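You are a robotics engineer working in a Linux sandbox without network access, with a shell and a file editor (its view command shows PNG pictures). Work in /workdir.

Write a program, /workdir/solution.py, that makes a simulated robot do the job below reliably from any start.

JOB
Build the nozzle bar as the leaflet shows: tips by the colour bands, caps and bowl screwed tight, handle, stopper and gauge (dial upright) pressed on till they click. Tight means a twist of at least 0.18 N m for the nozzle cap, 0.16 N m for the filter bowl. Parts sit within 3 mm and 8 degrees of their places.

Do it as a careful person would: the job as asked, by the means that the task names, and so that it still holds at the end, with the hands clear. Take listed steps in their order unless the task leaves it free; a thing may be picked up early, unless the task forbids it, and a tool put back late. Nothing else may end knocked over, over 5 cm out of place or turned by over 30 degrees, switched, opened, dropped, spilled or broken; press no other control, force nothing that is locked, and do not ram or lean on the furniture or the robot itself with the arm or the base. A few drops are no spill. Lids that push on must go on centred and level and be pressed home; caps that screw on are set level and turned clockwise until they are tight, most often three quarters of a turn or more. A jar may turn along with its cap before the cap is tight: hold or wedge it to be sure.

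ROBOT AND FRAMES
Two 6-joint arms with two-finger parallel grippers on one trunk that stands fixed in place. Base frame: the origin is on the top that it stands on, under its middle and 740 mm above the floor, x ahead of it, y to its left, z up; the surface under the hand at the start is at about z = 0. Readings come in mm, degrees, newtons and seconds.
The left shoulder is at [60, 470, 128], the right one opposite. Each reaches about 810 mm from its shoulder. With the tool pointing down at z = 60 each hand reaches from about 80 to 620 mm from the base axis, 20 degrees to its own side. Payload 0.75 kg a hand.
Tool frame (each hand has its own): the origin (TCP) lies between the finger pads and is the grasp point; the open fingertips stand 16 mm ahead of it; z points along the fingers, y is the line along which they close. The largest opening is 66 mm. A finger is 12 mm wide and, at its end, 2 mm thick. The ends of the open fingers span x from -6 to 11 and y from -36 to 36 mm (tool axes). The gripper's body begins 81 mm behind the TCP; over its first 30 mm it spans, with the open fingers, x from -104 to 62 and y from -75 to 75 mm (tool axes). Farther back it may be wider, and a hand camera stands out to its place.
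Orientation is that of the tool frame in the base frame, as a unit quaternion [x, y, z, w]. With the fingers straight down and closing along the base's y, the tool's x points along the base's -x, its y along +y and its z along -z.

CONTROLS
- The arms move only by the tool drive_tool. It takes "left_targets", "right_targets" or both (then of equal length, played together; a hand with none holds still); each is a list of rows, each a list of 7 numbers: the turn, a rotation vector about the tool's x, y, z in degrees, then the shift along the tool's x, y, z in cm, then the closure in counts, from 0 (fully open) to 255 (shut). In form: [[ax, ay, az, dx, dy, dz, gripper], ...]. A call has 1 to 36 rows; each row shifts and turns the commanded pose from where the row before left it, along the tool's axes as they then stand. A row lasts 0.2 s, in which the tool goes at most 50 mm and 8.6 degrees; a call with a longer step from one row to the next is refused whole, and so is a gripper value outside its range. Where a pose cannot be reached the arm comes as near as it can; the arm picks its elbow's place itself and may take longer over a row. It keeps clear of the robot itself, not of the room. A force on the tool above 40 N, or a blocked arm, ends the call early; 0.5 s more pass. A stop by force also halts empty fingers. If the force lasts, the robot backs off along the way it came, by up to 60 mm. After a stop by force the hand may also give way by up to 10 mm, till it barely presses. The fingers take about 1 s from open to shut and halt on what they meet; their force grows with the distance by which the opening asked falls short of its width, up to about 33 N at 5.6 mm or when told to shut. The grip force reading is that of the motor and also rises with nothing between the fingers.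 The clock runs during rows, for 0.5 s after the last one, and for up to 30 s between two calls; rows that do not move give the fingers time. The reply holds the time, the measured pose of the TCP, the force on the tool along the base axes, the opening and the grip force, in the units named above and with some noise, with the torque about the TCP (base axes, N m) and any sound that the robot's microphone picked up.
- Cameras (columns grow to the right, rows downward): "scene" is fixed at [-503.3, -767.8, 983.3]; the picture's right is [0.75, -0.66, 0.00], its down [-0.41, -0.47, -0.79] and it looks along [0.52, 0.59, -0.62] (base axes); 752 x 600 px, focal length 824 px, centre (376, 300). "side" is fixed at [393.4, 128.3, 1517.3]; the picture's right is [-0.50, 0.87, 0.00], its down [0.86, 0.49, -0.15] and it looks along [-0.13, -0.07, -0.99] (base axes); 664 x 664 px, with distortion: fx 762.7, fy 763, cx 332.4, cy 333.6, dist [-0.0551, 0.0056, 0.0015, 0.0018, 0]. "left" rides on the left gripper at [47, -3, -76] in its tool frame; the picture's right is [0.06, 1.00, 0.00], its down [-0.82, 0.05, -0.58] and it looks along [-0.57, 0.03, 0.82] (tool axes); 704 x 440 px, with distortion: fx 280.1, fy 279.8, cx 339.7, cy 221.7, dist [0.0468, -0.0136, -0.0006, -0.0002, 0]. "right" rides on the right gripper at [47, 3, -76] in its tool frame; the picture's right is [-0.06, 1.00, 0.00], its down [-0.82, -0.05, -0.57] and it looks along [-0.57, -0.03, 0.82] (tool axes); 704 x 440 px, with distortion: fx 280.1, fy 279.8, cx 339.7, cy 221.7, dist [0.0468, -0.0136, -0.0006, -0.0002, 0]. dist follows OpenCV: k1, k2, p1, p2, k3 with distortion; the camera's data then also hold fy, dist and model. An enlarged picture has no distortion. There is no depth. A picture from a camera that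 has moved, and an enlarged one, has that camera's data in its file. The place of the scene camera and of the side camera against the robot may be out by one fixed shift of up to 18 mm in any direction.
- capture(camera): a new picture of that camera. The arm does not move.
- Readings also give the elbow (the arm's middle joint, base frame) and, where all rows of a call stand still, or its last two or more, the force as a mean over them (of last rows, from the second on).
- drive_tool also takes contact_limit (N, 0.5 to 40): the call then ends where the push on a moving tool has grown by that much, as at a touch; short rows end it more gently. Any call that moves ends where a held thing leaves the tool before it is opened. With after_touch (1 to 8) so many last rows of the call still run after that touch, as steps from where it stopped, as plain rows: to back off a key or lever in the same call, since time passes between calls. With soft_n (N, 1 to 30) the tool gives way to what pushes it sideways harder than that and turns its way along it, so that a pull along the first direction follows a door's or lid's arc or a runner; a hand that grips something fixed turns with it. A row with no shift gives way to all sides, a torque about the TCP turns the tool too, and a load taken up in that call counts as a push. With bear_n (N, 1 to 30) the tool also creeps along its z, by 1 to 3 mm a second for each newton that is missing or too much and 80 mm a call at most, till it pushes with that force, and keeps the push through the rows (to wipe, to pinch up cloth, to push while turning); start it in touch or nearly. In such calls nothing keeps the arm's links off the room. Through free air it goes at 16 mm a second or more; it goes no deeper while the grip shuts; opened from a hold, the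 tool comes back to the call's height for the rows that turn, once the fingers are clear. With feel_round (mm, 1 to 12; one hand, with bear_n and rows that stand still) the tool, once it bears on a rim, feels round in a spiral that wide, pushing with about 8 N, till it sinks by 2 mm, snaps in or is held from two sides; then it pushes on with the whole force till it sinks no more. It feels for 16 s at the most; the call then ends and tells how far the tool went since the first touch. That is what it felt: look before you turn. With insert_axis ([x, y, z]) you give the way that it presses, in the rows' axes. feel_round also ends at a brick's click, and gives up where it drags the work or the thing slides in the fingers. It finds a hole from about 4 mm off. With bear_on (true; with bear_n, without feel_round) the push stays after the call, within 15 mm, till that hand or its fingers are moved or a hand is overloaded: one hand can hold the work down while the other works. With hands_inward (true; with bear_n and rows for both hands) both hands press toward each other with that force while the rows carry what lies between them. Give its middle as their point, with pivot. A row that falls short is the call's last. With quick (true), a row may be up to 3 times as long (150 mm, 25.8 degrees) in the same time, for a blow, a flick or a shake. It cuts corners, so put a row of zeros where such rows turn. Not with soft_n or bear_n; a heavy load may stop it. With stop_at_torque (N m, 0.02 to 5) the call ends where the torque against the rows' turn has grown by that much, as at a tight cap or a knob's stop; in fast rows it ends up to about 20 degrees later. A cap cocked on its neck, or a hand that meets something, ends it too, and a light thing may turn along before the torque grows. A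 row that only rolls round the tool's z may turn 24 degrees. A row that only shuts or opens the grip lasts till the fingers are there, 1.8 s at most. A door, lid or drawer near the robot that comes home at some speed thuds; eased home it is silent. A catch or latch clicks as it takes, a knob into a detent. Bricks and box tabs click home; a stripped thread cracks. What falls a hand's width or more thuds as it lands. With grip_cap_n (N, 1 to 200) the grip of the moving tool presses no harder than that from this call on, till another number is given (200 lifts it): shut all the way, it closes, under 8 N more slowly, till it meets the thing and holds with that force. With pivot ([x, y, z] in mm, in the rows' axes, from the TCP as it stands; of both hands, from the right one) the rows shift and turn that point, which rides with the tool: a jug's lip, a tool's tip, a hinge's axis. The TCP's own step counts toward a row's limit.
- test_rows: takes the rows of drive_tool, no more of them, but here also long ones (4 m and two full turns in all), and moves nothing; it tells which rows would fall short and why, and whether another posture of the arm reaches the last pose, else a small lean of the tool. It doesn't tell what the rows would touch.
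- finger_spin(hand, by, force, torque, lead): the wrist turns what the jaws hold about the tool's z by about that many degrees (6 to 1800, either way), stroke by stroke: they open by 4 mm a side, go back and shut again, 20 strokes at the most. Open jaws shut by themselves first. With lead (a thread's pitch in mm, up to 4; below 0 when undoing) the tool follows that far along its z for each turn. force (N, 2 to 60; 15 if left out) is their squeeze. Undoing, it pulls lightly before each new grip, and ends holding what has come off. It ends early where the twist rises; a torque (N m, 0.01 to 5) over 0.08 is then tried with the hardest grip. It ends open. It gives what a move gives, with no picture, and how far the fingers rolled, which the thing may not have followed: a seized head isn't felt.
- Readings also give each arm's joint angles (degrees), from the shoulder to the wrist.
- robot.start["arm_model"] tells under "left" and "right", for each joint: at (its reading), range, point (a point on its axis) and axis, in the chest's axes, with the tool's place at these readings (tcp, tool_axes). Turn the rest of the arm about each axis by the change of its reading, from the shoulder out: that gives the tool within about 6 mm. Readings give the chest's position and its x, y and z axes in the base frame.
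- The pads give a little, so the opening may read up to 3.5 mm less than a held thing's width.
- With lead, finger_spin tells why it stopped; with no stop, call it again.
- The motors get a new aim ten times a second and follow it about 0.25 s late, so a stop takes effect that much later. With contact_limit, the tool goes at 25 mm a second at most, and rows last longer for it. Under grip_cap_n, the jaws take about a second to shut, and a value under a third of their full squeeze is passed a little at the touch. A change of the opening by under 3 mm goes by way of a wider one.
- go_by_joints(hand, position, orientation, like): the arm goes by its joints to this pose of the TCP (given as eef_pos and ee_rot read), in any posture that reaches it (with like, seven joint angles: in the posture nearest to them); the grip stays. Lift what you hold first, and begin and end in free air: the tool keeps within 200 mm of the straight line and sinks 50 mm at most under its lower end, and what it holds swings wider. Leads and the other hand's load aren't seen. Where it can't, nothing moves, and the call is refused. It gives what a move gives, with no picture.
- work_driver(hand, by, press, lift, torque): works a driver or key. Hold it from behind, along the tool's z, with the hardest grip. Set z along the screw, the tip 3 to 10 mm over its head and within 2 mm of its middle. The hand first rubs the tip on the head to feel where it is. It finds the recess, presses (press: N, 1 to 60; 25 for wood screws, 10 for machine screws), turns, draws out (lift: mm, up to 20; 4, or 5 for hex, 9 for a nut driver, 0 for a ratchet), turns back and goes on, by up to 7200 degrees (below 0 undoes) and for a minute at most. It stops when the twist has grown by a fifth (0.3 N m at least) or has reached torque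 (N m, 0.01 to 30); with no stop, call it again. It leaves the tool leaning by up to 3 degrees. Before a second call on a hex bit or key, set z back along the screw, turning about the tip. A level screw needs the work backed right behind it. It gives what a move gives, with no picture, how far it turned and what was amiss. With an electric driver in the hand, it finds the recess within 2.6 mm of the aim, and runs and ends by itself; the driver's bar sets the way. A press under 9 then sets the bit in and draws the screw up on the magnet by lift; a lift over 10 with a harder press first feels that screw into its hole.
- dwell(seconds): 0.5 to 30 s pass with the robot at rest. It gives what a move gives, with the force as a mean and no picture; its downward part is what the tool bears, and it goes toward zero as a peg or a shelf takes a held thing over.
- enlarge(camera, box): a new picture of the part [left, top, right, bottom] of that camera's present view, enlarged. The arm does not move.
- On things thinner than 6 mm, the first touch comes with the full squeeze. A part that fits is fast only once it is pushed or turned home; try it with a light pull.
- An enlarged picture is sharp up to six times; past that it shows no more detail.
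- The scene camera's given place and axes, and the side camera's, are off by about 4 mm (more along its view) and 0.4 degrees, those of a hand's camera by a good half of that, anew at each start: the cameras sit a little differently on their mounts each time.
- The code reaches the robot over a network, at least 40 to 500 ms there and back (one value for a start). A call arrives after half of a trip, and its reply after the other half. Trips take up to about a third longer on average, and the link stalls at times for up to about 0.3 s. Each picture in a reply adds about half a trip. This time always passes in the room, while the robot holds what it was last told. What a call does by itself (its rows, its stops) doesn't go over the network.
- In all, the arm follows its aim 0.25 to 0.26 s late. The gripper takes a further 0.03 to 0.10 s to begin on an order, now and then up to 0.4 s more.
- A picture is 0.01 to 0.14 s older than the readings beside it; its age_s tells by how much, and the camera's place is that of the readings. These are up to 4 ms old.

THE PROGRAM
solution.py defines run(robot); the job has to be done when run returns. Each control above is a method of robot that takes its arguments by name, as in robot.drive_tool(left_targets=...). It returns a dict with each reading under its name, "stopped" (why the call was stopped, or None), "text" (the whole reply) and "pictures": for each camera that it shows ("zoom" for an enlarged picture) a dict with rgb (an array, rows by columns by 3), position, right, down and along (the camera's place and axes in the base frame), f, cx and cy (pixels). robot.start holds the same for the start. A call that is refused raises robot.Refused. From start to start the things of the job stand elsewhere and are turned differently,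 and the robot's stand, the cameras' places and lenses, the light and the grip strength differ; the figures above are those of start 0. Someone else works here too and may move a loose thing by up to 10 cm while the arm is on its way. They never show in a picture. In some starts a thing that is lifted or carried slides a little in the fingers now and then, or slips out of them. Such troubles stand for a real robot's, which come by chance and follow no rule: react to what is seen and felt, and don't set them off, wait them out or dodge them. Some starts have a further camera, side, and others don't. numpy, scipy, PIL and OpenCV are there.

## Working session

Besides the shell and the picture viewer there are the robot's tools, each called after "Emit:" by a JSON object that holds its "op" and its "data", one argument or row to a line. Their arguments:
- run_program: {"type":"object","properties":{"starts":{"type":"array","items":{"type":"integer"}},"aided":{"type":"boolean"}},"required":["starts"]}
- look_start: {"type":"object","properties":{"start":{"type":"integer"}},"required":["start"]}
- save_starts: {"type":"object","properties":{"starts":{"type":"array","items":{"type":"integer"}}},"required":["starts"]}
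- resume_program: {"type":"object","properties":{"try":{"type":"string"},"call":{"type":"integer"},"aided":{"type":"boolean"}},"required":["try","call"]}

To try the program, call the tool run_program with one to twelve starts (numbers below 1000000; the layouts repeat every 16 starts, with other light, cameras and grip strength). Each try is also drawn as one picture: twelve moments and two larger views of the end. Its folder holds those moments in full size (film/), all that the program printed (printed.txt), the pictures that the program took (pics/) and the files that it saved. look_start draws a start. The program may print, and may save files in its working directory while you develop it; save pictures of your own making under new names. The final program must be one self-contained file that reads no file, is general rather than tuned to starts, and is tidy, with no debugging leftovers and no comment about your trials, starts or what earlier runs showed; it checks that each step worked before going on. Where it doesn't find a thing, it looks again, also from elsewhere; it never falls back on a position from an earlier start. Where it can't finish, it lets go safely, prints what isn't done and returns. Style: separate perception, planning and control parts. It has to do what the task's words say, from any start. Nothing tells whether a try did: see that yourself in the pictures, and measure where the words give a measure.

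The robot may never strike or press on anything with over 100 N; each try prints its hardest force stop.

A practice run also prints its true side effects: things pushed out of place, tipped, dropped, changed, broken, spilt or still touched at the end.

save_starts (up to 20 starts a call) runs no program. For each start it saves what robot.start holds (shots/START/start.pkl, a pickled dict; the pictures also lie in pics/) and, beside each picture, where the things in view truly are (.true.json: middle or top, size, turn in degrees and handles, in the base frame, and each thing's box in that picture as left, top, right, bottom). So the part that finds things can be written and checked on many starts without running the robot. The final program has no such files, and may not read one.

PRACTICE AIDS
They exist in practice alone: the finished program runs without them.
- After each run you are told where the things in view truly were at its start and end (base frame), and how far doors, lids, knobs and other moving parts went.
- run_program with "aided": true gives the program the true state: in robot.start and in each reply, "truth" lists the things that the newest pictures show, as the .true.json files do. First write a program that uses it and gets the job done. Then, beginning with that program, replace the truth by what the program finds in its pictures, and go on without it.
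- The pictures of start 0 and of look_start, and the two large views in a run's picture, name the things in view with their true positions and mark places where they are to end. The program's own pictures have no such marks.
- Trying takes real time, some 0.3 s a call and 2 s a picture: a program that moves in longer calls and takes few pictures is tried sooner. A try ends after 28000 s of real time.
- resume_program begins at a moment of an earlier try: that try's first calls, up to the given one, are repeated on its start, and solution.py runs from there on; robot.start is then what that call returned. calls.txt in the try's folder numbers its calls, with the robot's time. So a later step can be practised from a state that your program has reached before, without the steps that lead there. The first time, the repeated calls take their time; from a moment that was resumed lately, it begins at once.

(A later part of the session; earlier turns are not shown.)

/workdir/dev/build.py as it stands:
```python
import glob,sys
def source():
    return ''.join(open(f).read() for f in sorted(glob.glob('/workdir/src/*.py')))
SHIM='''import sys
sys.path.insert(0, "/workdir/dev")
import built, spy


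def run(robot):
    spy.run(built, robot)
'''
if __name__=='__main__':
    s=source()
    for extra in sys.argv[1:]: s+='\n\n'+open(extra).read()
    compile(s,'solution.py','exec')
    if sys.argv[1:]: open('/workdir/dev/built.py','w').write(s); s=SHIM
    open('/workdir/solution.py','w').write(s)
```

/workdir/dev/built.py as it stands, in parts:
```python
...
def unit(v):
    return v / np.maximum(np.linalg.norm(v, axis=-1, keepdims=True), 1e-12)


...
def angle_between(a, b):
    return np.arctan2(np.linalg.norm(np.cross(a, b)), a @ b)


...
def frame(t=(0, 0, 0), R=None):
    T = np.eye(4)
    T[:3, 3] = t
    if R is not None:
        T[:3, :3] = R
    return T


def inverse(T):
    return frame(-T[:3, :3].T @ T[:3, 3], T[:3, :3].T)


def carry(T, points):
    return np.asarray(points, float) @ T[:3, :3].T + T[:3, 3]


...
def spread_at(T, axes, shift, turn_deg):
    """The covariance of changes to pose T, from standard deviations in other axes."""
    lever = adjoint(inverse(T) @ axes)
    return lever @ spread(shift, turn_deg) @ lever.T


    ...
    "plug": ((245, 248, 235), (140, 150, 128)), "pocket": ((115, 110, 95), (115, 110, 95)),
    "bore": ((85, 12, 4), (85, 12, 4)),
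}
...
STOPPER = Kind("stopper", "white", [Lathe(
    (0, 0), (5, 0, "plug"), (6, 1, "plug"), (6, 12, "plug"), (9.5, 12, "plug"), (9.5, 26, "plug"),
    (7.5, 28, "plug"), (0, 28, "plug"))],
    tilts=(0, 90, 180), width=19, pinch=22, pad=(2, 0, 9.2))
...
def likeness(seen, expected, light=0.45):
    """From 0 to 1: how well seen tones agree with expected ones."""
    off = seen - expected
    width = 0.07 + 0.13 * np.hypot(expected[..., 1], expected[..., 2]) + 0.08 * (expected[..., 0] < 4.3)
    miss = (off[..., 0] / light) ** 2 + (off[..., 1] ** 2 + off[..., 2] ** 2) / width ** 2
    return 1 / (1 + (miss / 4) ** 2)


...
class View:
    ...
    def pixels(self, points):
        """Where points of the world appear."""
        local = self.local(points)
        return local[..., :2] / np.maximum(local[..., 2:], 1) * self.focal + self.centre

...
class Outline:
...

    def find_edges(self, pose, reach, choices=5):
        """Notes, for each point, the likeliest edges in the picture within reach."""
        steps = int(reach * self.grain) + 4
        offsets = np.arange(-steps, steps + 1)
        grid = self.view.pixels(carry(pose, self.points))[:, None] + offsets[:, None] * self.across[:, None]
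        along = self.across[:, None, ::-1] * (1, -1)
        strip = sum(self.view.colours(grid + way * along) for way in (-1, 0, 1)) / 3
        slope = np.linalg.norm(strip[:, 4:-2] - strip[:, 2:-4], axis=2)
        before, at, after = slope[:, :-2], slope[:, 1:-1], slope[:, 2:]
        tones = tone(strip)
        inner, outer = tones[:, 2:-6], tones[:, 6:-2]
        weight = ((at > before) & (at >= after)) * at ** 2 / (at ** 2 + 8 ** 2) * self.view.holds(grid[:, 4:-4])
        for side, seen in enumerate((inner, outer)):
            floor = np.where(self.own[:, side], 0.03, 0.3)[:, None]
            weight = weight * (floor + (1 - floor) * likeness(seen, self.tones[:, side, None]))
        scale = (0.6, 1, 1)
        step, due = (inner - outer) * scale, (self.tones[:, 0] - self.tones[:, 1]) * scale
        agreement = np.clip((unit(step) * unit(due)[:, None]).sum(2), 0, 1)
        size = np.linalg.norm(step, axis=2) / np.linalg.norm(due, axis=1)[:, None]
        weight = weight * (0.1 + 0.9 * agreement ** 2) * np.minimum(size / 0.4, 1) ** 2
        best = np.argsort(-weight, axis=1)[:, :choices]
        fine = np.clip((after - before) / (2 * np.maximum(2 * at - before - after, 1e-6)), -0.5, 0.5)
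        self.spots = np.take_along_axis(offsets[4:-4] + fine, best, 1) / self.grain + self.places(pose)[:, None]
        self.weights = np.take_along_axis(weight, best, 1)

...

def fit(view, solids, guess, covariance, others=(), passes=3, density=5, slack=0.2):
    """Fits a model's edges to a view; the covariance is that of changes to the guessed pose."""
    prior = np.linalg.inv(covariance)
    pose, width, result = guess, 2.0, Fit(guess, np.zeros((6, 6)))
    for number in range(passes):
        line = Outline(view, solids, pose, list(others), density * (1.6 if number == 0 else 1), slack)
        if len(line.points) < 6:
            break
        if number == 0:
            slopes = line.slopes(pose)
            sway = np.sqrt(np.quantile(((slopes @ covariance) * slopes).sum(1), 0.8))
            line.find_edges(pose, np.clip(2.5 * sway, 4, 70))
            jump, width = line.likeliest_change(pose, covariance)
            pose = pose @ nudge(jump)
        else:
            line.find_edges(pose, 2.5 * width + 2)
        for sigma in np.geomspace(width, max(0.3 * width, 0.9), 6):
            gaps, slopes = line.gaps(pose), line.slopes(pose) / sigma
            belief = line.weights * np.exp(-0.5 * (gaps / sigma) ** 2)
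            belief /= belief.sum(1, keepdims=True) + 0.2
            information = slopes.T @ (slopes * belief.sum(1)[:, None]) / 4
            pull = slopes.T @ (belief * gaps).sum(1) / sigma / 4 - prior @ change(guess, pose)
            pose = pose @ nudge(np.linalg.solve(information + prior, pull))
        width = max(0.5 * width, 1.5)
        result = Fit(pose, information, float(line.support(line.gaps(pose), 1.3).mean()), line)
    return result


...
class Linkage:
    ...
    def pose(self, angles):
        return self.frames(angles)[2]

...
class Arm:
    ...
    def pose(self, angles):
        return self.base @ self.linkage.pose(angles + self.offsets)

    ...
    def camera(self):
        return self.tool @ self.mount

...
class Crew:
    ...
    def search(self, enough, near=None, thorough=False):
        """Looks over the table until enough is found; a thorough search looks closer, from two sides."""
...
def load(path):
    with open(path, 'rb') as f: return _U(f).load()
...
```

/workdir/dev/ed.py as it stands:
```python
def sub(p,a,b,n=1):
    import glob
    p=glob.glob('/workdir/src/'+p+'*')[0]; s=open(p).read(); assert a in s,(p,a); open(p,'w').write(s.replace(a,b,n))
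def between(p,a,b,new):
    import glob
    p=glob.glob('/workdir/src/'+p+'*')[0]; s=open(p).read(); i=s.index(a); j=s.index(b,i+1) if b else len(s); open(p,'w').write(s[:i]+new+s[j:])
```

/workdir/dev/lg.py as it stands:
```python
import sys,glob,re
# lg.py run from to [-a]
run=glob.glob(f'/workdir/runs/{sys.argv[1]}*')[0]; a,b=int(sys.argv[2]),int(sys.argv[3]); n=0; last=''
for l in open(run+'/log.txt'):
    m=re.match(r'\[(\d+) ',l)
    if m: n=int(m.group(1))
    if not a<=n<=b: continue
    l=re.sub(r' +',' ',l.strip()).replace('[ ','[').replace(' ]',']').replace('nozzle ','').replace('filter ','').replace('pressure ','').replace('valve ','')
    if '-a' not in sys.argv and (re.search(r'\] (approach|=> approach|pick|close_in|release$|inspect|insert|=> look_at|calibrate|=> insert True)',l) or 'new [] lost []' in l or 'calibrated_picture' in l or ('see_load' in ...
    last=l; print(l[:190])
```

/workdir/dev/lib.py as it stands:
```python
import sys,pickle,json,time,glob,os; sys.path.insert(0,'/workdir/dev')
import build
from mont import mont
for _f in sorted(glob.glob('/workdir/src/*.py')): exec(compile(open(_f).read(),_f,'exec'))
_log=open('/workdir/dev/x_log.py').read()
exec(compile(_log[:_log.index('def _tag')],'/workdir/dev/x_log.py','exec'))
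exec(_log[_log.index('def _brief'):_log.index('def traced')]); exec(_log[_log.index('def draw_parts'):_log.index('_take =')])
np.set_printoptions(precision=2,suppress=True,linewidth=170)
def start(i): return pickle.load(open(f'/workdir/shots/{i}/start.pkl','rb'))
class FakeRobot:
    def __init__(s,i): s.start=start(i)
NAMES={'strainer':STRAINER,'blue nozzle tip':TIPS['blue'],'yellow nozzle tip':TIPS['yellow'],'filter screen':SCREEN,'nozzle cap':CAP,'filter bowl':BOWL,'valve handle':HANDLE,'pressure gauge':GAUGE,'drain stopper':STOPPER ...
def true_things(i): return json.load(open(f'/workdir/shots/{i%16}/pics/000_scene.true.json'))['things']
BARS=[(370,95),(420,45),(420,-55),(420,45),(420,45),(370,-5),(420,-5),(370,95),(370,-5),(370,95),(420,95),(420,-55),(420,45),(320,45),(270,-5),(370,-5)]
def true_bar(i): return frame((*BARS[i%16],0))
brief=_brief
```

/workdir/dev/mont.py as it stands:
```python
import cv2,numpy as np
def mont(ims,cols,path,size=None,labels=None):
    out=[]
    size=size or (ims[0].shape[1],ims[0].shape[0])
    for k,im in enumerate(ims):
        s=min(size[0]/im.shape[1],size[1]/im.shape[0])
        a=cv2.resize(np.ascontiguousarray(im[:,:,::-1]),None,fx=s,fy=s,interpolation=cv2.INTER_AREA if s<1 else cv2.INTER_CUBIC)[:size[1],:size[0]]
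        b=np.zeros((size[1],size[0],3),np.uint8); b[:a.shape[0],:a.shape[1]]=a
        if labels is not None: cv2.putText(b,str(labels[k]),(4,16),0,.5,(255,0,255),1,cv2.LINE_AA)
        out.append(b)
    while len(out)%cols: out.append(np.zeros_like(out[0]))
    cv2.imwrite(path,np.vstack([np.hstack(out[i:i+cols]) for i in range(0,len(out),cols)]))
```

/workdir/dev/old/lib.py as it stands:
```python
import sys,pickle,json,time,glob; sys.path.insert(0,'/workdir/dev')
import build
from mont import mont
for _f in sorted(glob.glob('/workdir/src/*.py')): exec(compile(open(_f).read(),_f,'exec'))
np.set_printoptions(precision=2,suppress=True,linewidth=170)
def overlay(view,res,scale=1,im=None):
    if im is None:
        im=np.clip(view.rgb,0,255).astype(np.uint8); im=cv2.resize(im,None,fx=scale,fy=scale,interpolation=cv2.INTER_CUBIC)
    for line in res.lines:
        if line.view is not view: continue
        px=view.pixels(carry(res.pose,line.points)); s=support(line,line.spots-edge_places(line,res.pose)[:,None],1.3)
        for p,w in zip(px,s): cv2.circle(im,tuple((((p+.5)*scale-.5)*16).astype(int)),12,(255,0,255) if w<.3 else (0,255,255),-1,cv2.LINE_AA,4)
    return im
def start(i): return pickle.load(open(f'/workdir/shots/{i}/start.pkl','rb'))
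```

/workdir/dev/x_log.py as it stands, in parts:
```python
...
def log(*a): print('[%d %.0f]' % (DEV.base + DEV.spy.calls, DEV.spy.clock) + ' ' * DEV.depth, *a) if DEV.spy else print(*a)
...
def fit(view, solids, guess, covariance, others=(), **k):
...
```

View /workdir/pics/s.png

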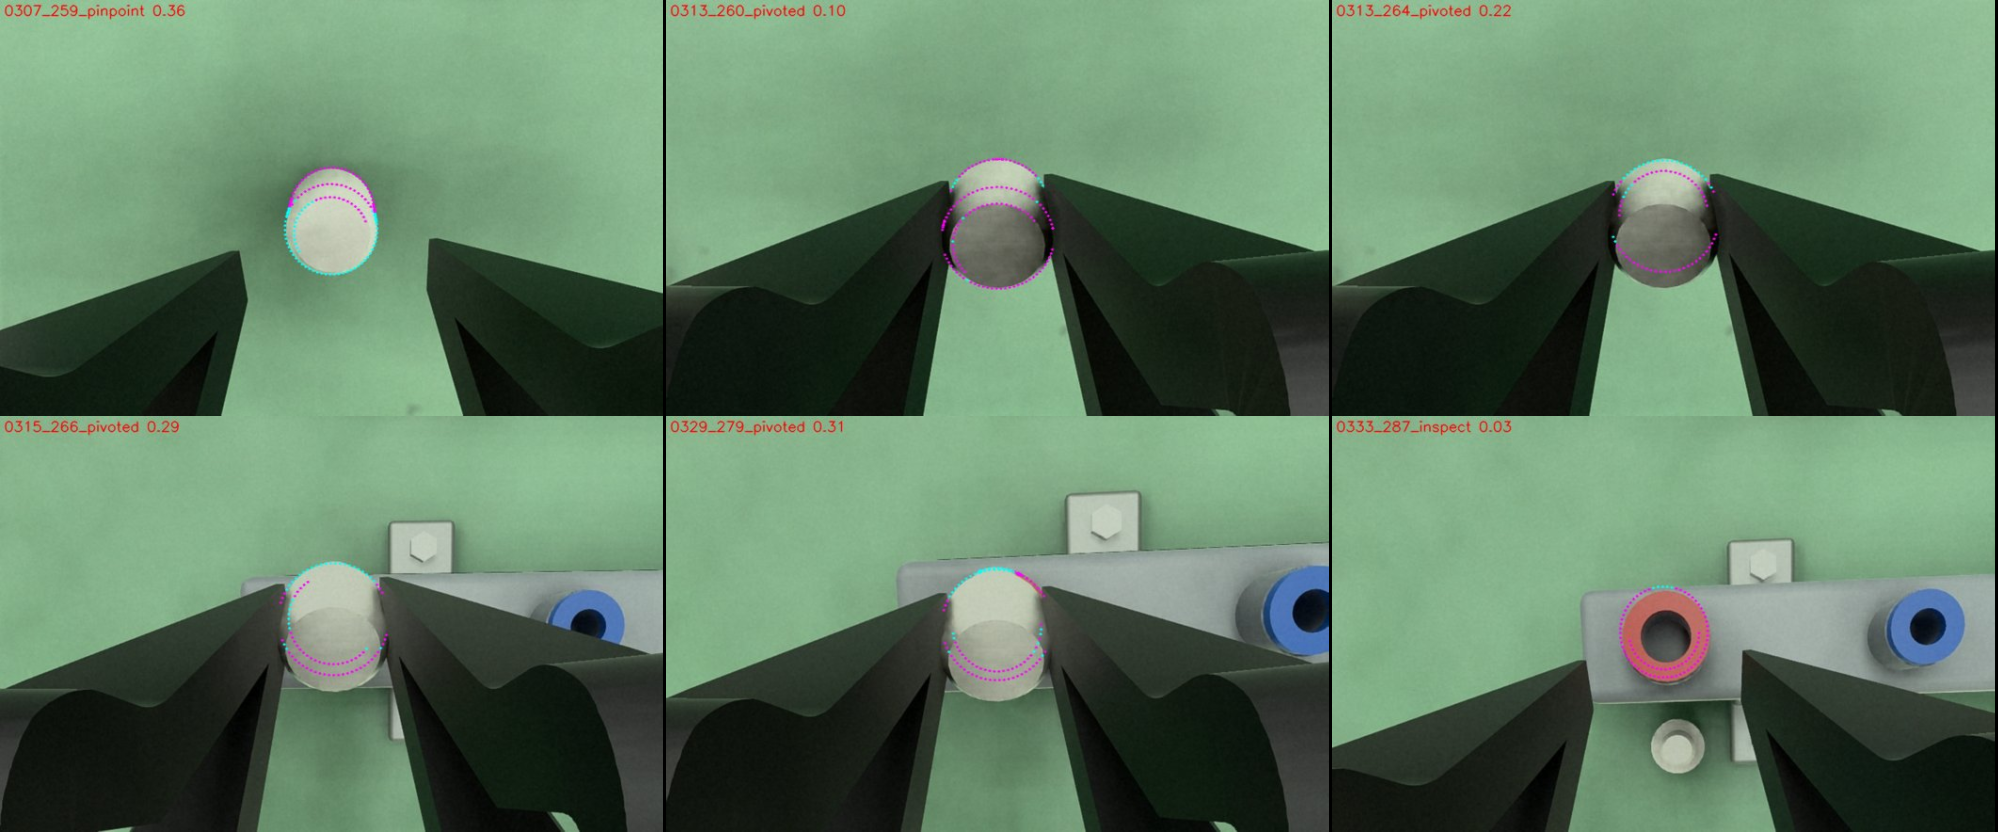

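```bash
cd /workdir && df -h . | tail -1; ls runs | tr '\n' ' '; cat > dev/t_shade.py <<'EOF'
from lib import *
import re,collections
# groups of see_load fits from the logs
def groups(pattern):
    for run in sorted(glob.glob('/workdir/runs/'+pattern)):
        if not os.path.exists(run+'/log.txt'): continue
        g=[]
        for l in open(run+'/log.txt'):
            m=re.search(r'^\[(\d+) \d+\] +fit (\d+)_pivoted score ([\d.]+) n (\d+)',l)
            if m: g.append((int(m.group(1)),m.group(2),float(m.group(3)),int(m.group(4))))
            elif 'see_load hold' in l and g:
                f=glob.glob(f'{run}/f{g[0][0]:04d}_{g[0][1]}_pivoted.pkl')
                if f: yield run[14:],f[0],g
                g=[]
if __name__=='__main__':
    S=collections.defaultdict(list)
    for run,f,g in groups('02[2-6]*'):
        view,solids,guess,cov,others,k=load(f)
        kind=[K for K in KINDS if K.solids[0] is solids[0]]
        if not kind: continue
        S[kind[0].name].append((g[0][2],run,g[0][1],max(x[2] for x in g)))
    for k,v in S.items():
        v.sort(); print(k,len(v),np.quantile([x[0] for x in v],[0,.05,.25,.5,.9]),v[:4])
EOF
cd dev && time python3 t_shade.py
```

```text
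/dev/vda        252G  7.8G   74G  10% /
002_start1 003_start9 004_start9 005_start9 006_start9 007_start7 009_start0 010_start0 011_start0 012_start0 013_start0 014_start18 014_start2 014_start34 014_start50 015_start0 015_start9 016_start11 016_start12 016_start13 016_start14 016_start5 016_start6 017_start0 017_start5 018_start0 019_start5 020_start5 021_start0 021_start1 021_start3 021_start5 022_start1 022_start20 023_start32 023_start33 023_start37 023_start38 023_start41 023_start43 023_start45 023_start46 024_start46 025_start48 025_start49 025_start51 025_start52 026_start54 026_start59 026_start61 strainer 24 [0.21 0.25 0.27 0.31 0.41] [(0.21, '026_start59', '062', 0.27), (0.25, '026_start59', '056', 0.25), (0.25, '026_start59', '059', 0.26), (0.27, '026_start54', '067', 0.27)]
yellow tip 25 [0.09 0.17 0.23 0.3  0.34] [(0.09, '026_start59', '139', 0.32), (0.17, '026_start59', '133', 0.23), (0.19, '026_start59', '113', 0.19), (0.2, '026_start61', '144', 0.23)]
valve handle 26 [0.21 0.21 0.22 0.24 0.3 ] [(0.21, '026_start54', '212', 0.21), (0.21, '026_start54', '222', 0.23), (0.21, '026_start54', '225', 0.22), (0.21, '026_start54', '235', 0.21)]
stopper 20 [0.1  0.21 0.26 0.3  0.5 ] [(0.1, '026_start54', '260', 0.22), (0.22, '026_start54', '276', 0.31), (0.23, '026_start59', '240', 0.23), (0.24, '026_start59', '248', 0.26)]
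pressure gauge 20 [0.34 0.42 0.47 0.49 0.55] [(0.34, '026_start61', '832', 0.34), (0.42, '026_start61', '859', 0.42), (0.45, '026_start61', '854', 0.45), (0.46, '026_start59', '267', 0.46)]
real	0m1.753s
user	0m1.561s
sys	0m0.176s
```

```bash
cd /workdir/dev && cp -r ../src ../src_bak_026 && python3 - <<'EOF'
from ed import *
sub('40','''    def find_edges(self, pose, reach, choices=5):
        """Notes, for each point, the likeliest edges in the picture within reach."""''','''    def find_edges(self, pose, reach, shade, choices=5):
        """Notes, for each point, the likeliest edges in the picture within reach; the model's own
        faces may be darker than expected by up to the shade."""''')
between('40','''        for side, seen in enumerate((inner, outer)):''','''        weight = weight * (0.1 + 0.9''','''        expected = []
        for side, seen in enumerate((inner, outer)):
            own, lit = self.own[:, side, None], self.tones[:, side, None]
            expected.append(lit + np.clip(seen - lit, -shade * own[..., None], 0) * EX)
            floor = np.where(own, 0.03, 0.3)
            weight = weight * (floor + (1 - floor) * likeness(seen, expected[-1]))
        scale = (0.6, 1, 1)
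        step, due = (inner - outer) * scale, (expected[0] - expected[1]) * scale
        agreement = np.clip((unit(step) * unit(due)).sum(2), 0, 1)
        size = np.linalg.norm(step, axis=2) / np.maximum(np.linalg.norm(due, axis=2), 0.07)
''')
sub('40','density=5, slack=0.2):','density=5, slack=0.2, shade=0.0):')
sub('40','np.clip(2.5 * sway, 4, 70))','np.clip(2.5 * sway, 4, 70), shade)')
sub('40','2.5 * width + 2)','2.5 * width + 2, shade)')
EOF
cat > t_shade2.py <<'EOF'
from t_shade import *
S=collections.defaultdict(list)
for run,f,g in groups('02[2-6]*'):
    view,solids,guess,cov,others,k=load(f)
    kind=[K for K in KINDS if K.solids[0] is solids[0]]
    if not kind: continue
    K=kind[0]; out=[]
    # tool axes: camera = tool @ mount
    for shade in (0,0.6,1.1):
        r=fit(view,solids,guess,cov,others,shade=shade,**k)
        # wrong guesses: pivot about the camera's right axis through the pinch
        axes=frame(carry(guess,K.pinch*EZ),view.camera[:3,[2,0,1]]*[1,1,1]); best=(0,0)
        for p in (-26,26):
            gs=axes@frame(R=rot(EY*p*DEG))@inverse(axes)@guess
            w=fit(view,solids,gs,spread_at(gs,axes,(4,.7,4),(10,10,1.5)),others,shade=shade,**k)
            a=angle_between(w.pose[:3,2],r.pose[:3,2])/DEG
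            if a>8: best=max(best,(w.score,a))
        out.append((r.score,best[0],np.linalg.norm(r.pose[:3,3]-(out[0][3] if out else r.pose[:3,3])),r.pose[:3,3]))
    S[K.name].append([o[:3] for o in out])
    if any(o[1]>1.1*o[0] for o in out): print(run,g[0][1],K.name,np.array([o[:3] for o in out]).ravel())
for k,v in S.items():
    v=np.array(v); print(k,len(v)); 
    for i in range(3): print('   score',np.quantile(v[:,i,0],[0,.25,.5,.9]),'wrong/right',np.quantile(v[:,i,1]/v[:,i,0],[.5,.9,1]),'moved',np.quantile(v[:,i,2],[.5,.9,1]))
EOF
time python3 t_shade2.py
```

```text
026_start54 065 strainer [0.31 0.35 0.   0.4  0.44 0.01 0.4  0.42 0.01]
026_start54 119 yellow tip [0.21 0.35 0.   0.33 0.23 0.04 0.42 0.23 0.08]
026_start54 127 yellow tip [0.31 0.38 0.   0.39 0.15 0.9  0.39 0.16 0.91]
026_start54 138 yellow tip [0.26 0.31 0.   0.43 0.34 0.16 0.5  0.32 0.16]
026_start54 159 valve handle [0.27 0.3  0.   0.36 0.33 0.05 0.36 0.27 0.05]
026_start54 260 stopper [0.09 0.19 0.   0.34 0.38 0.64 0.4  0.45 0.55]
026_start54 266 stopper [0.29 0.32 0.   0.31 0.42 0.18 0.31 0.45 0.17]
026_start54 276 stopper [0.22 0.25 0.   0.25 0.33 0.09 0.25 0.36 0.3 ]
026_start54 356 stopper [0.48 0.53 0.   0.57 0.61 0.09 0.58 0.58 0.09]
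026_start59 056 strainer [0.25 0.3  0.   0.34 0.32 0.03 0.34 0.33 0.05]
026_start59 059 strainer [0.25 0.32 0.   0.33 0.32 0.03 0.34 0.   0.03]
026_start59 062 strainer [0.21 0.27 0.   0.28 0.   0.03 0.29 0.   0.02]
026_start59 139 yellow tip [0.09 0.28 0.   0.15 0.42 0.25 0.16 0.43 1.49]
026_start59 164 yellow tip [0.3  0.34 0.   0.45 0.39 0.19 0.48 0.39 0.24]
026_start59 194 valve handle [0.24 0.27 0.   0.32 0.33 0.11 0.32 0.34 0.11]
026_start59 240 stopper [0.23 0.33 0.   0.37 0.35 0.06 0.4  0.39 0.1 ]
026_start59 248 stopper [0.24 0.37 0.   0.43 0.51 0.53 0.47 0.55 0.49]
026_start61 137 yellow tip [0.25 0.28 0.   0.37 0.3  0.03 0.38 0.31 0.04]
026_start61 809 stopper [0.29 0.34 0.   0.43 0.42 0.81 0.46 0.47 0.66]
026_start61 814 stopper [0.31 0.4  0.   0.47 0.46 0.11 0.48 0.27 0.05]
strainer 24
   score [0.21 0.27 0.31 0.41] wrong/right [0.91 1.17 1.29] moved [0. 0. 0.]
   score [0.28 0.34 0.38 0.47] wrong/right [0.78 1.03 1.1 ] moved [0.02 0.04 0.12]
   score [0.29 0.34 0.39 0.48] wrong/right [0.75 1.   1.04] moved [0.02 0.06 0.14]
yellow tip 25
   score [0.09 0.22 0.3  0.34] wrong/right [0.96 1.23 3.25] moved [0. 0. 0.]
   score [0.15 0.36 0.4  0.47] wrong/right [0.74 0.89 2.89] moved [0.06 0.33 0.9 ]
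   score [0.16 0.38 0.42 0.5 ] wrong/right [0.74 0.85 2.64] moved [0.07 0.6  1.49]
valve handle 26
   score [0.21 0.22 0.24 0.3 ] wrong/right [0.84 1.02 1.15] moved [0. 0. 0.]
   score [0.26 0.28 0.3  0.37] wrong/right [0.86 0.98 1.04] moved [0.03 0.14 0.49]
   score [0.26 0.29 0.31 0.37] wrong/right [0.82 0.98 1.06] moved [0.03 0.15 0.5 ]
stopper 20
   score [0.09 0.26 0.3  0.5 ] wrong/right [1.07 1.44 2.  ] moved [0. 0. 0.]
   score [0.25 0.41 0.45 0.65] wrong/right [0.98 1.22 1.34] moved [0.12 0.55 0.81]
   score [0.25 0.44 0.47 0.65] wrong/right [0.97 1.2  1.45] moved [0.13 0.55 0.66]
pressure gauge 20
   score [0.34 0.47 0.49 0.55] wrong/right [0.68 0.74 0.81] moved [0. 0. 0.]
   score [0.54 0.57 0.6  0.61] wrong/right [0.63 0.7  0.75] moved [0.04 0.06 0.1 ]
   score [0.54 0.58 0.61 0.62] wrong/right [0.63 0.71 0.76] moved [0.04 0.07 0.11]
real	0m52.321s
user	1m15.769s
sys	0m0.439s
```

```bash
cd /workdir/dev && cat > t_v.py <<'EOF'
from lib import *
ims=[]
for run,n in (('54',260),('54',356),('59',248),('61',809),('54',248),('54',333),('54',360),('59',139)):
    f=glob.glob(f'/workdir/runs/026_start{run}/f*_{n:03d}_*.pkl')[0]
    view,solids,guess,cov,others,k=load(f)
    r=fit(view,solids,guess,cov,others,shade=1.0,**k)
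    im=overlay(view,r,3); c=(view.pixels(carry(r.pose,(0,0,20)))*3).astype(int)
    x0=int(np.clip(c[0]-250,0,im.shape[1]-500)); y0=int(np.clip(c[1]-280,0,im.shape[0]-560))
    im=im[y0:y0+560,x0:x0+500].copy(); cv2.putText(im,f'{run} {n} {r.score:.2f}',(4,16),0,.6,(255,0,0),1,cv2.LINE_AA); ims.append(im)
mont(ims,4,'/workdir/pics/s.png',(500,560))
EOF
python3 t_v.py
```

```text
(no output)
```

View /workdir/pics/s.png

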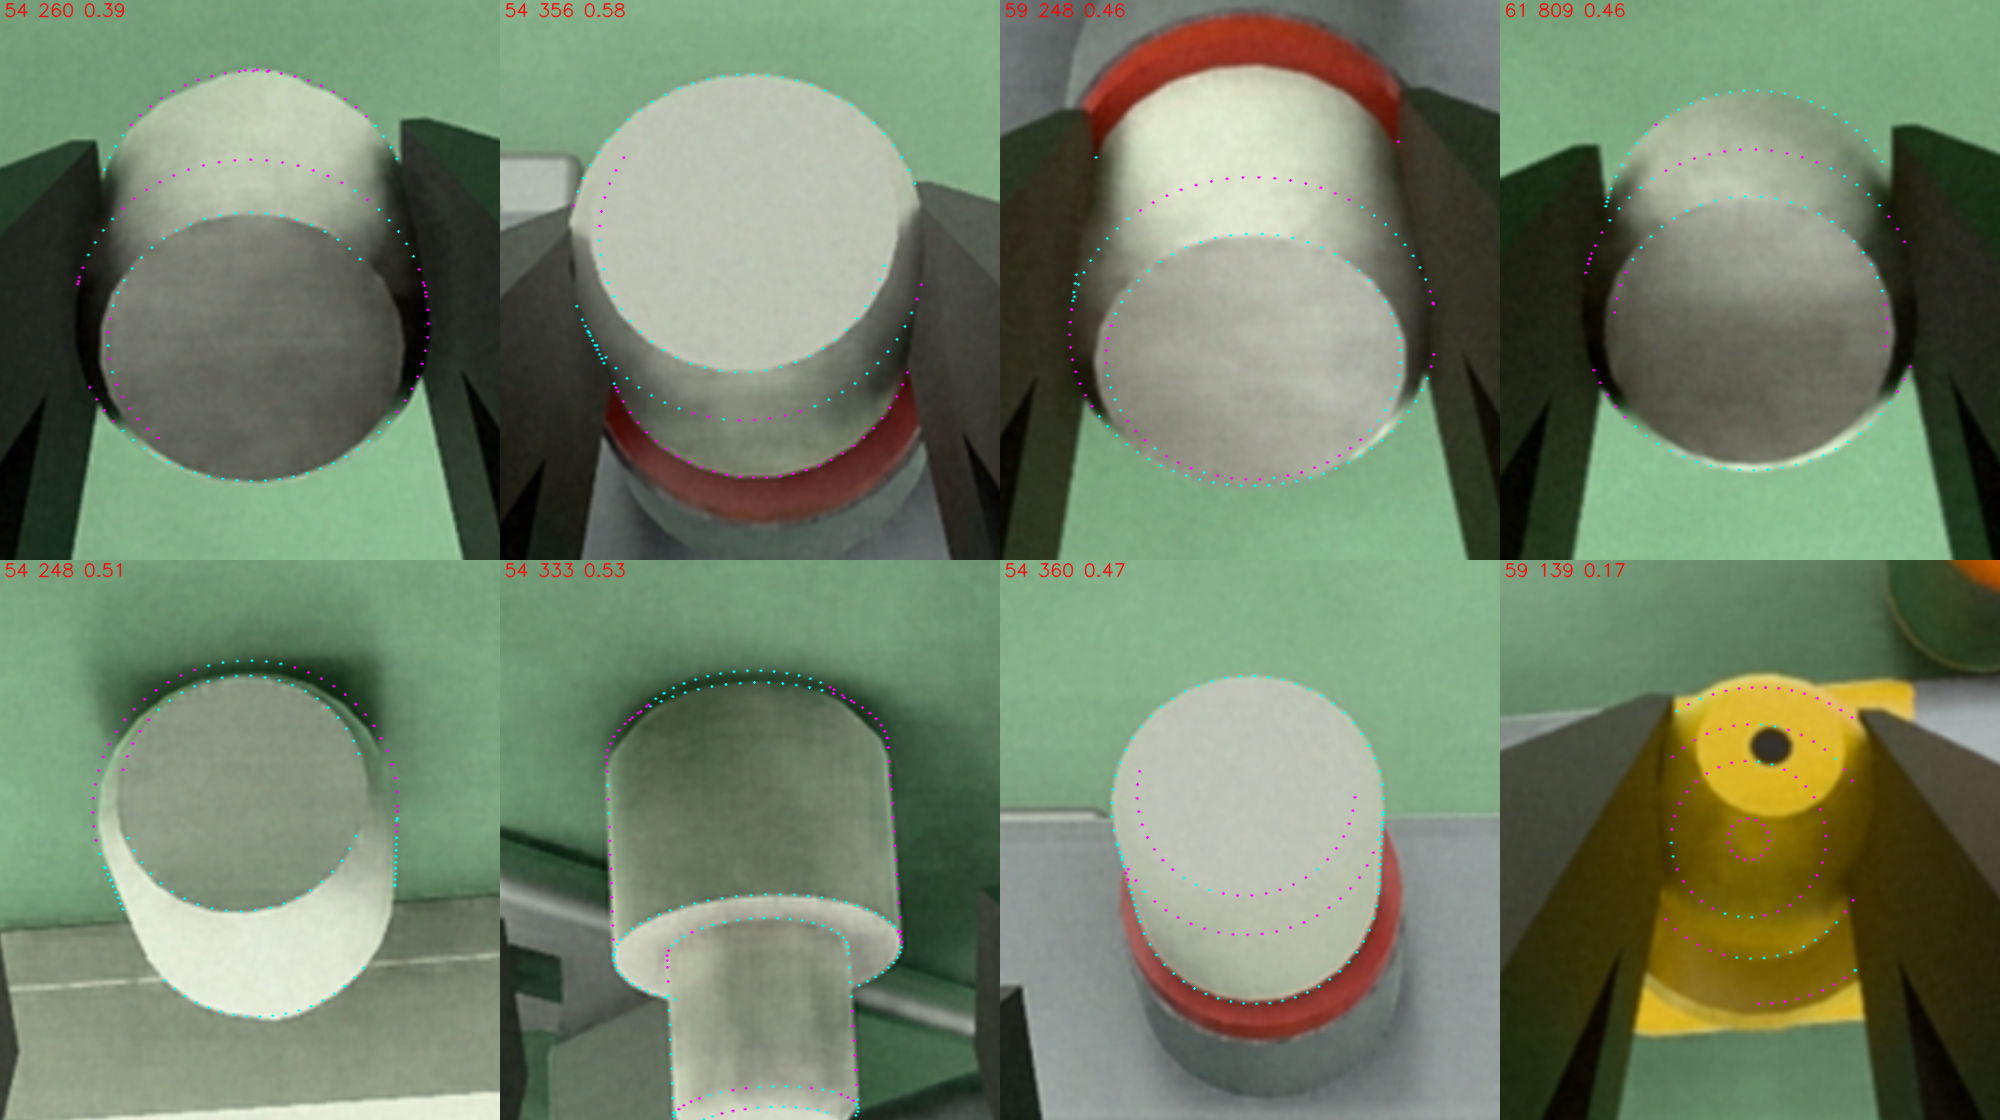

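```bash
cd /workdir/dev && python3 - <<'EOF'
from ed import *
sub('20','''    "bore": ((85, 12, 4), (85, 12, 4)),''','''    "bore": ((85, 12, 4), (85, 12, 4)), "knob": ((172, 182, 158), (172, 182, 158)),''')
sub('30','''(9.5, 12, "plug"), (9.5, 26, "plug"),
    (7.5, 28, "plug"), (0, 28, "plug"))]''','''(9.5, 12, "plug"), (9.5, 26.3, "knob"),
    (7.9, 28, "knob"), (0, 28, "plug"))]''')
EOF
sed -i 's/    K=kind\[0\]; out=\[\]/    K=kind[0]; out=[]; solids=K.solids\n    if K is not STOPPER: continue/' t_shade2.py && python3 t_shade2.py; cat t_exam.py
```

```text
026_start54 266 stopper [0.23 0.34 0.   0.27 0.46 0.12 0.27 0.49 0.16]
026_start54 271 stopper [0.22 0.37 0.   0.25 0.45 0.61 0.25 0.47 0.66]
026_start54 276 stopper [0.16 0.35 0.   0.18 0.43 0.33 0.18 0.45 0.39]
026_start54 346 stopper [0.31 0.25 0.   0.49 0.57 1.4  0.52 0.58 1.37]
026_start61 809 stopper [0.29 0.35 0.   0.53 0.4  0.12 0.62 0.41 0.05]
stopper 20
   score [0.16 0.3  0.34 0.53] wrong/right [0.81 1.54 2.28] moved [0. 0. 0.]
   score [0.18 0.44 0.49 0.62] wrong/right [0.79 1.73 2.35] moved [0.17 0.64 1.4 ]
   score [0.18 0.48 0.53 0.64] wrong/right [0.75 1.83 2.52] moved [0.17 0.68 1.37]
from lib import *
# re-run examine on all logged close-ups, compare with what was found then
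for pat in sys.argv[1:]:
  for f in sorted(glob.glob(f'../runs/{pat}/f*_examine.pkl')):
    try: w,view,part,r=load(f)
    except Exception as e: print(f,e); continue
    w.loose=[p for p in w.loose if p is not r and p is not part]
    if part.kind is STOPPER and w.in_pocket(part): continue
    t=time.time(); n=recognise(view,view.pixels(part.middle),[k for k in KINDS if k.paint==part.kind.paint],w.solids(),w.rack,True); t=time.time()-t
    same=(n is None and r is None) or (n and r and n.kind is r.kind and np.linalg.norm(n.middle-r.middle)<1.5 and angle_between(n.pose[:3,2],r.pose[:3,2])<8*DEG)
    if not same or t>2: print(f[8:],brief(part),'| old',brief(r),'| new',brief(n),'%.1fs'%t)
```

```bash
cd /workdir/runs && for d in 0*; do f=$d/log.txt; [ -f $f ] || f=$d/printed.txt; n=$(grep -c -i 'left the tool\|thud' $f); s=$(grep -c 'slipped' $f); [ "$n$s" != "00" ] && echo $d $n $s && grep -i 'left the tool\|thud\|slipped' $f | cut -c1-170 | head -4; done; cd ../dev; cat t_flip.py | head -30
```

```text
002_start1
023_start45 22 1
nozzle cap 1: the nozzle cap has slipped from the fingers
nozzle cap 1: stopped in row 12 (left hand): the held thing left the tool; the commanded pose is now the measured one
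[793 1436]   grip F [-0.2 -0.2  3.3] z 91.9 open 30.7 heard: thud   
[795 1442]  turn 150 wound 150 twist 0.06 F [-2.8  0.   3.8] [309.4 159.7  89.9] open 30.2 heard: thud 
026_start61 3 0
[154 244] SAID drive_tool: heard: thud
[154 244] SAID drive_tool: stopped in row 17 (left hand): the held thing left the tool; the commanded pose is now the measured one
yellow tip 3: stopped in row 17 (left hand): the held thing left the tool; the commanded pose is now the measured one
from lib import *
for d in sorted(glob.glob('../runs/023_*')):
  L=open(d+'/log.txt').read().splitlines()
  out=[]
  for i,l in enumerate(L):
    if '=> close_in' in l and ('handle' in l or 'cap' in l):
        m=[re.search(r'fit (\d+)_see_load',x) for x in L[i:i+3]]; m=[x for x in m if x]
        if not m: continue
        call=int(re.match(r'\[(\d+)',l).group(1))
        f=[f for f in glob.glob(d+f'/f*_{m[0].group(1)}_see_load.pkl') if abs(int(f.split('/')[-1][1:5])-call)<6][0]
        view,solids,guess,cov,others,k=load(f); kind=HANDLE if 'handle' in l else CAP
        a=fit(view,kind.solids,guess,cov,others,**k)
        g=a.pose@frame(2*kind.middle,rot(EY*np.pi)); b=fit(view,kind.solids,g,spread_at(g,frame(carry(g,kind.middle)),1,1.5),others,**k)
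        out.append('%s%d %.2f/%d %.2f/%d'%(kind.name[0],call,a.score,a.count,b.score,b.count))
  print(d[8:],' | '.join(out))grep: 002_start1/printed.txt: No such file or directory
grep: 002_start1/printed.txt: No such file or directory
grep: 002_start1/printed.txt: No such file or directory
```

```bash
cd /workdir/dev && python3 lg.py '026*61' 146 162 -a | grep -v fit_about | cut -c1-220; cat ../runs/026_start61/calls.txt | sed -n 150,158p | cut -c1-300
```

```text
[146 231] SAID enlarge: 2.03 times; it has an f, cx and cy of its own
[146 231] fit 158_pinpoint score 0.43 n 204 chg [-0.2 0.4 0.1 0.1 0.2 -0.1]
[147 232] settle miss [0.6 -0.3 0.6] F [-1.5 -1.8 0.]
[150 236] settle miss [-0.5 0. 0.2] F [1.2 -4. -0.7]
[150 236] reach_down True miss [-0.5 0. 0.2] F [1.2 -4. -0.7]
[151 238] grip F [0.4 -3.3 -0.7] z 30.5 open 10.8
[151 238] => close_in yellow tip@[240.2 -33.6 0.2] t0.1 y-0.1
[153 240] SAID enlarge: 2.03 times; it has an f, cx and cy of its own
[153 240] fit 159_pivoted score 0.36 n 154 chg [-0.2 -0.1 0.3 -0.7 0.6 -0.1]
[153 240] fit 160_pivoted score 0.37 n 155 chg [-0.2 -0.2 0.2 -1.1 0.8 -0.3]
[153 240] see_load hold [2.6 -0.1 30.] t179.2 y170.4
[153 240] choose_placing P(True [315. 10. 80.] t0.0 y9.5 c0.0)
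[153 240] insert yellow tip 3 [315. 10. 80.] t0.0 y9.5
[153 240] move left [317.6 9.7 134.] t179.2 y179.9 yellow tip@[2.6 -0.1 30.] t179.2 y170.4
[154 244] SAID drive_tool: heard: thud
[154 244] SAID drive_tool: stopped in row 17 (left hand): the held thing left the tool; the commanded pose is now the measured one
yellow tip 3: stopped in row 17 (left hand): the held thing left the tool; the commanded pose is now the measured one
[154 244] recover yellow tip 3
[154 244] release
[156 247] => release yellow tip@[315.2 11.3 105.7] t0.2 y9.3
[156 247] revisit strainer 3 strainer@[315. 10. 53.8] t0.6 y-1.8
[156 247] move left [323.8 10. 131.] t180.0 y180.0 None
[158 250] inspect left strainer 3 strainer@[315. 10. 53.8] t0.6 y-1.8
[159 250] SAID enlarge: 2.03 times; it has an f, cx and cy of its own
[159 250] fit 161_inspect score 0.53 n 885 chg [0.1 0.5 0.2 -0. -0.1 0.]
[159 250] fit 162_inspect score 0.35 n 154 chg [0.2 0.1 -0.1 -0.2 0.2 0.]
[159 250] fit 163_inspect score 0.36 n 155 chg [0.2 0.4 0.3 -0.3 -0.1 0.]
[159 250] revisit yellow tip 3 yellow tip@[315.2 11.3 105.7] t0.2 y9.3
[159 250] move left [323.8 10. 150.] t180.0 y180.0 None
[160 252] inspect left yellow tip 3 yellow tip@[315.2 11.3 105.7] t0.2 y9.3
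[161 252] SAID enlarge: 2.03 times; it has an f, cx and cy of its own
[161 252] fit 164_inspect score 0.53 n 836 chg [0.3 0.6 0. -0. -0. 0.]
[161 252] fit 165_inspect score 0.00 n 177 chg [0.1 0.2 0.6 -0. -0. -0.]
[161 252] fit 166_inspect score 0.01 n 228 chg [-0. -0.6 -0. 0.1 0. 0.]
[161 252] look_at [315.3 11.3 0.] 170
[161 252] move left [292.8 11.3 170.] t180.0 y180.0 None
150 236.3 s drive_tool
151 237.7 s drive_tool
152 239.7 s drive_tool
153 239.8 s enlarge
154 244.4 s drive_tool
155 245.4 s drive_tool
156 247.4 s drive_tool
157 248.7 s drive_tool
158 250.5 s drive_tool
```

```bash
cd /workdir/runs && grep -n '^[a-zN]' 023_start45/log.txt | cut -c1-200; grep -n 'ADVANCE' 023_start45/log.txt | sed 's/.*\] *==== ADVANCE//' | tr '\n' ';'; echo; grep -n -B12 -A3 'slipped from' 023_start45/log.txt | cut -c1-180; ls 026_start61 | grep -v '^[fo]0\|^ck' ; ls 026_start61/ck* | head -12
```

```text
184:strainer 3: the strainer isn't where it was
206:strainer 3: the strainer isn't where it was
569:strainer 4: no strainer is to be found
702:yellow tip 2: stopped in row 2 (left hand): the force on the tool passed its limit at 45 N (the readings are from after the stop); the commanded pose is now the measured one
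722:yellow tip 2: stopped in row 2 (left hand): the force on the tool passed its limit at 46 N (the readings are from after the stop); the commanded pose is now the measured one
742:yellow tip 2: stopped in row 2 (left hand): the force on the tool passed its limit at 42 N (the readings are from after the stop); the commanded pose is now the measured one
762:yellow tip 2: stopped in row 2 (left hand): the force on the tool passed its limit at 45 N (the readings are from after the stop); the commanded pose is now the measured one
782:yellow tip 2: stopped in row 2 (left hand): the force on the tool passed its limit at 42 N (the readings are from after the stop); the commanded pose is now the measured one
804:yellow tip 2: the fingers haven't got the yellow tip as they should
824:yellow tip 2: stopped in row 2 (left hand): the force on the tool passed its limit at 42 N (the readings are from after the stop); the commanded pose is now the measured one
844:yellow tip 2: stopped in row 2 (left hand): the force on the tool passed its limit at 42 N (the readings are from after the stop); the commanded pose is now the measured one
866:yellow tip 2: the fingers haven't got the yellow tip as they should
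888:yellow tip 2: the fingers haven't got the yellow tip as they should
911:yellow tip 2: the fingers haven't got the yellow tip as they should
926:yellow tip 2: the yellow tip isn't where it was
949:yellow tip 2: the fingers haven't got the yellow tip as they should
972:yellow tip 2: the fingers haven't got the yellow tip as they should
985:yellow tip 2: no clear way for the arm
998:yellow tip 2: no clear way for the arm
1011:yellow tip 2: no clear way for the arm
1024:yellow tip 2: no clear way for the arm
1037:yellow tip 2: no clear way for the arm
1050:yellow tip 2: no clear way for the arm
1063:yellow tip 2: no clear way for the arm
1168:nozzle cap 1: the nozzle cap has slipped from the fingers
1199:nozzle cap 1: stopped in row 12 (left hand): the held thing left the tool; the commanded pose is now the measured one
1790:Not done: yellow tip 2, nozzle cap 2
 strainer 1 try 1; strainer 2 try 1; strainer 3 try 1; strainer 3 try 2; strainer 3 try 3; strainer 4 try 1; strainer 4 try 9; blue tip 1 try 1; yellow tip 2 try 1; yellow tip 2 try 2; yellow tip 2 try 3; yellow tip 2 try 4; yellow tip 2 try 5; yellow tip 2 try 6; yellow tip 2 try 7; yellow tip 2 try 8; yellow tip 2 try 9; yellow tip 2 try 10; yellow tip 2 try 11; yellow tip 2 try 12; yellow tip 2 try 13; yellow tip 2 try 14; yellow tip 2 try 15; yellow tip 2 try 16; yellow tip 2 try 17; yellow tip 2 try 18; yellow tip 2 try 19; yellow tip 2 try 20; yellow tip 2 try 21; yellow tip 3 try 1; blue tip 4 try 1; nozzle cap 1 try 1; nozzle cap 1 try 2; nozzle cap 1 try 3; nozzle cap 1 try 4; nozzle cap 3 try 1; nozzle cap 3 try 2; nozzle cap 4 try 1; nozzle cap 4 try 2; filter screen try 1; filter bowl try 1; filter bowl try 2; valve handle try 1; valve handle try 2; stopper try 1; pressure gauge try 1;
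1156-[704 1297]   fit 441_calibrated_picture score 0.52 n 343 chg [ 0.2 -0.8  0.3 -0.  -0.  -0.1]
1157-[704 1297]   calibrate left base [-10.7  11.1   1.8] t0.1 y0.4 off [ 0.1  0.1  0.3  0.7 -1.5  0.4] 
1158-[704 1297]   stock 442 0.8s 11 new [] lost []
1159-[705 1297]   examine 443 nozzle cap@[176.3 344.6   0.4] t0.0 y0.0 moved [ 0.  -0.1  0.3] 
1160-[705 1297]   choose_grasp G(left lean0 w32 o47 c0.0) 
1161-[705 1297]   => approach (nozzle cap@[176.3 344.6   0.4] t0.0 y0.0, G(left lean0 w32 o47 c0.0))
1162-[705 1297]  close_in nozzle cap@[176.3 344.6   0.4] t0.0 y0.0 G(left lean0 w32 o47 c0.0)
1163-[707 1301]   fit 444_pinpoint score 0.51 n 341 chg [-0.1  0.3 -0.   0.2  0.   0. ]
1164-[707 1301]   settle miss [-0.8  1.  -5. ] F [0.6 0.2 1.1] 
1165-[708 1303]   settle miss [ 0.7 -0.  -0.1] F [-0.4 -0.8  0.9] 
1166-[709 1304]   grip F [-0.4 -0.9  6.4] z 24.1 open 30.7    
1167-[709 1304]   => close_in nozzle cap@[176.2 345.    0.4] t0.1 y0.0
1168:nozzle cap 1: the nozzle cap has slipped from the fingers
1169-[710 1306] recover nozzle cap 1
1170-[710 1306]  release
1171-[712 1310]   => release nozzle cap@[175.8 345.4  40. ] t0.3 y0.2
calls.txt
film
film.png
log.txt
pics
printed.txt
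solution.py
026_start61/ck0034.pkl
026_start61/ck0062.pkl
026_start61/ck0091.pkl
026_start61/ck0115.pkl
026_start61/ck0139.pkl
026_start61/ck0163.pkl
026_start61/ck0292.pkl
026_start61/ck0294.pkl
026_start61/ck0296.pkl
026_start61/ck0405.pkl
026_start61/ck0407.pkl
026_start61/ck0409.pkl
```

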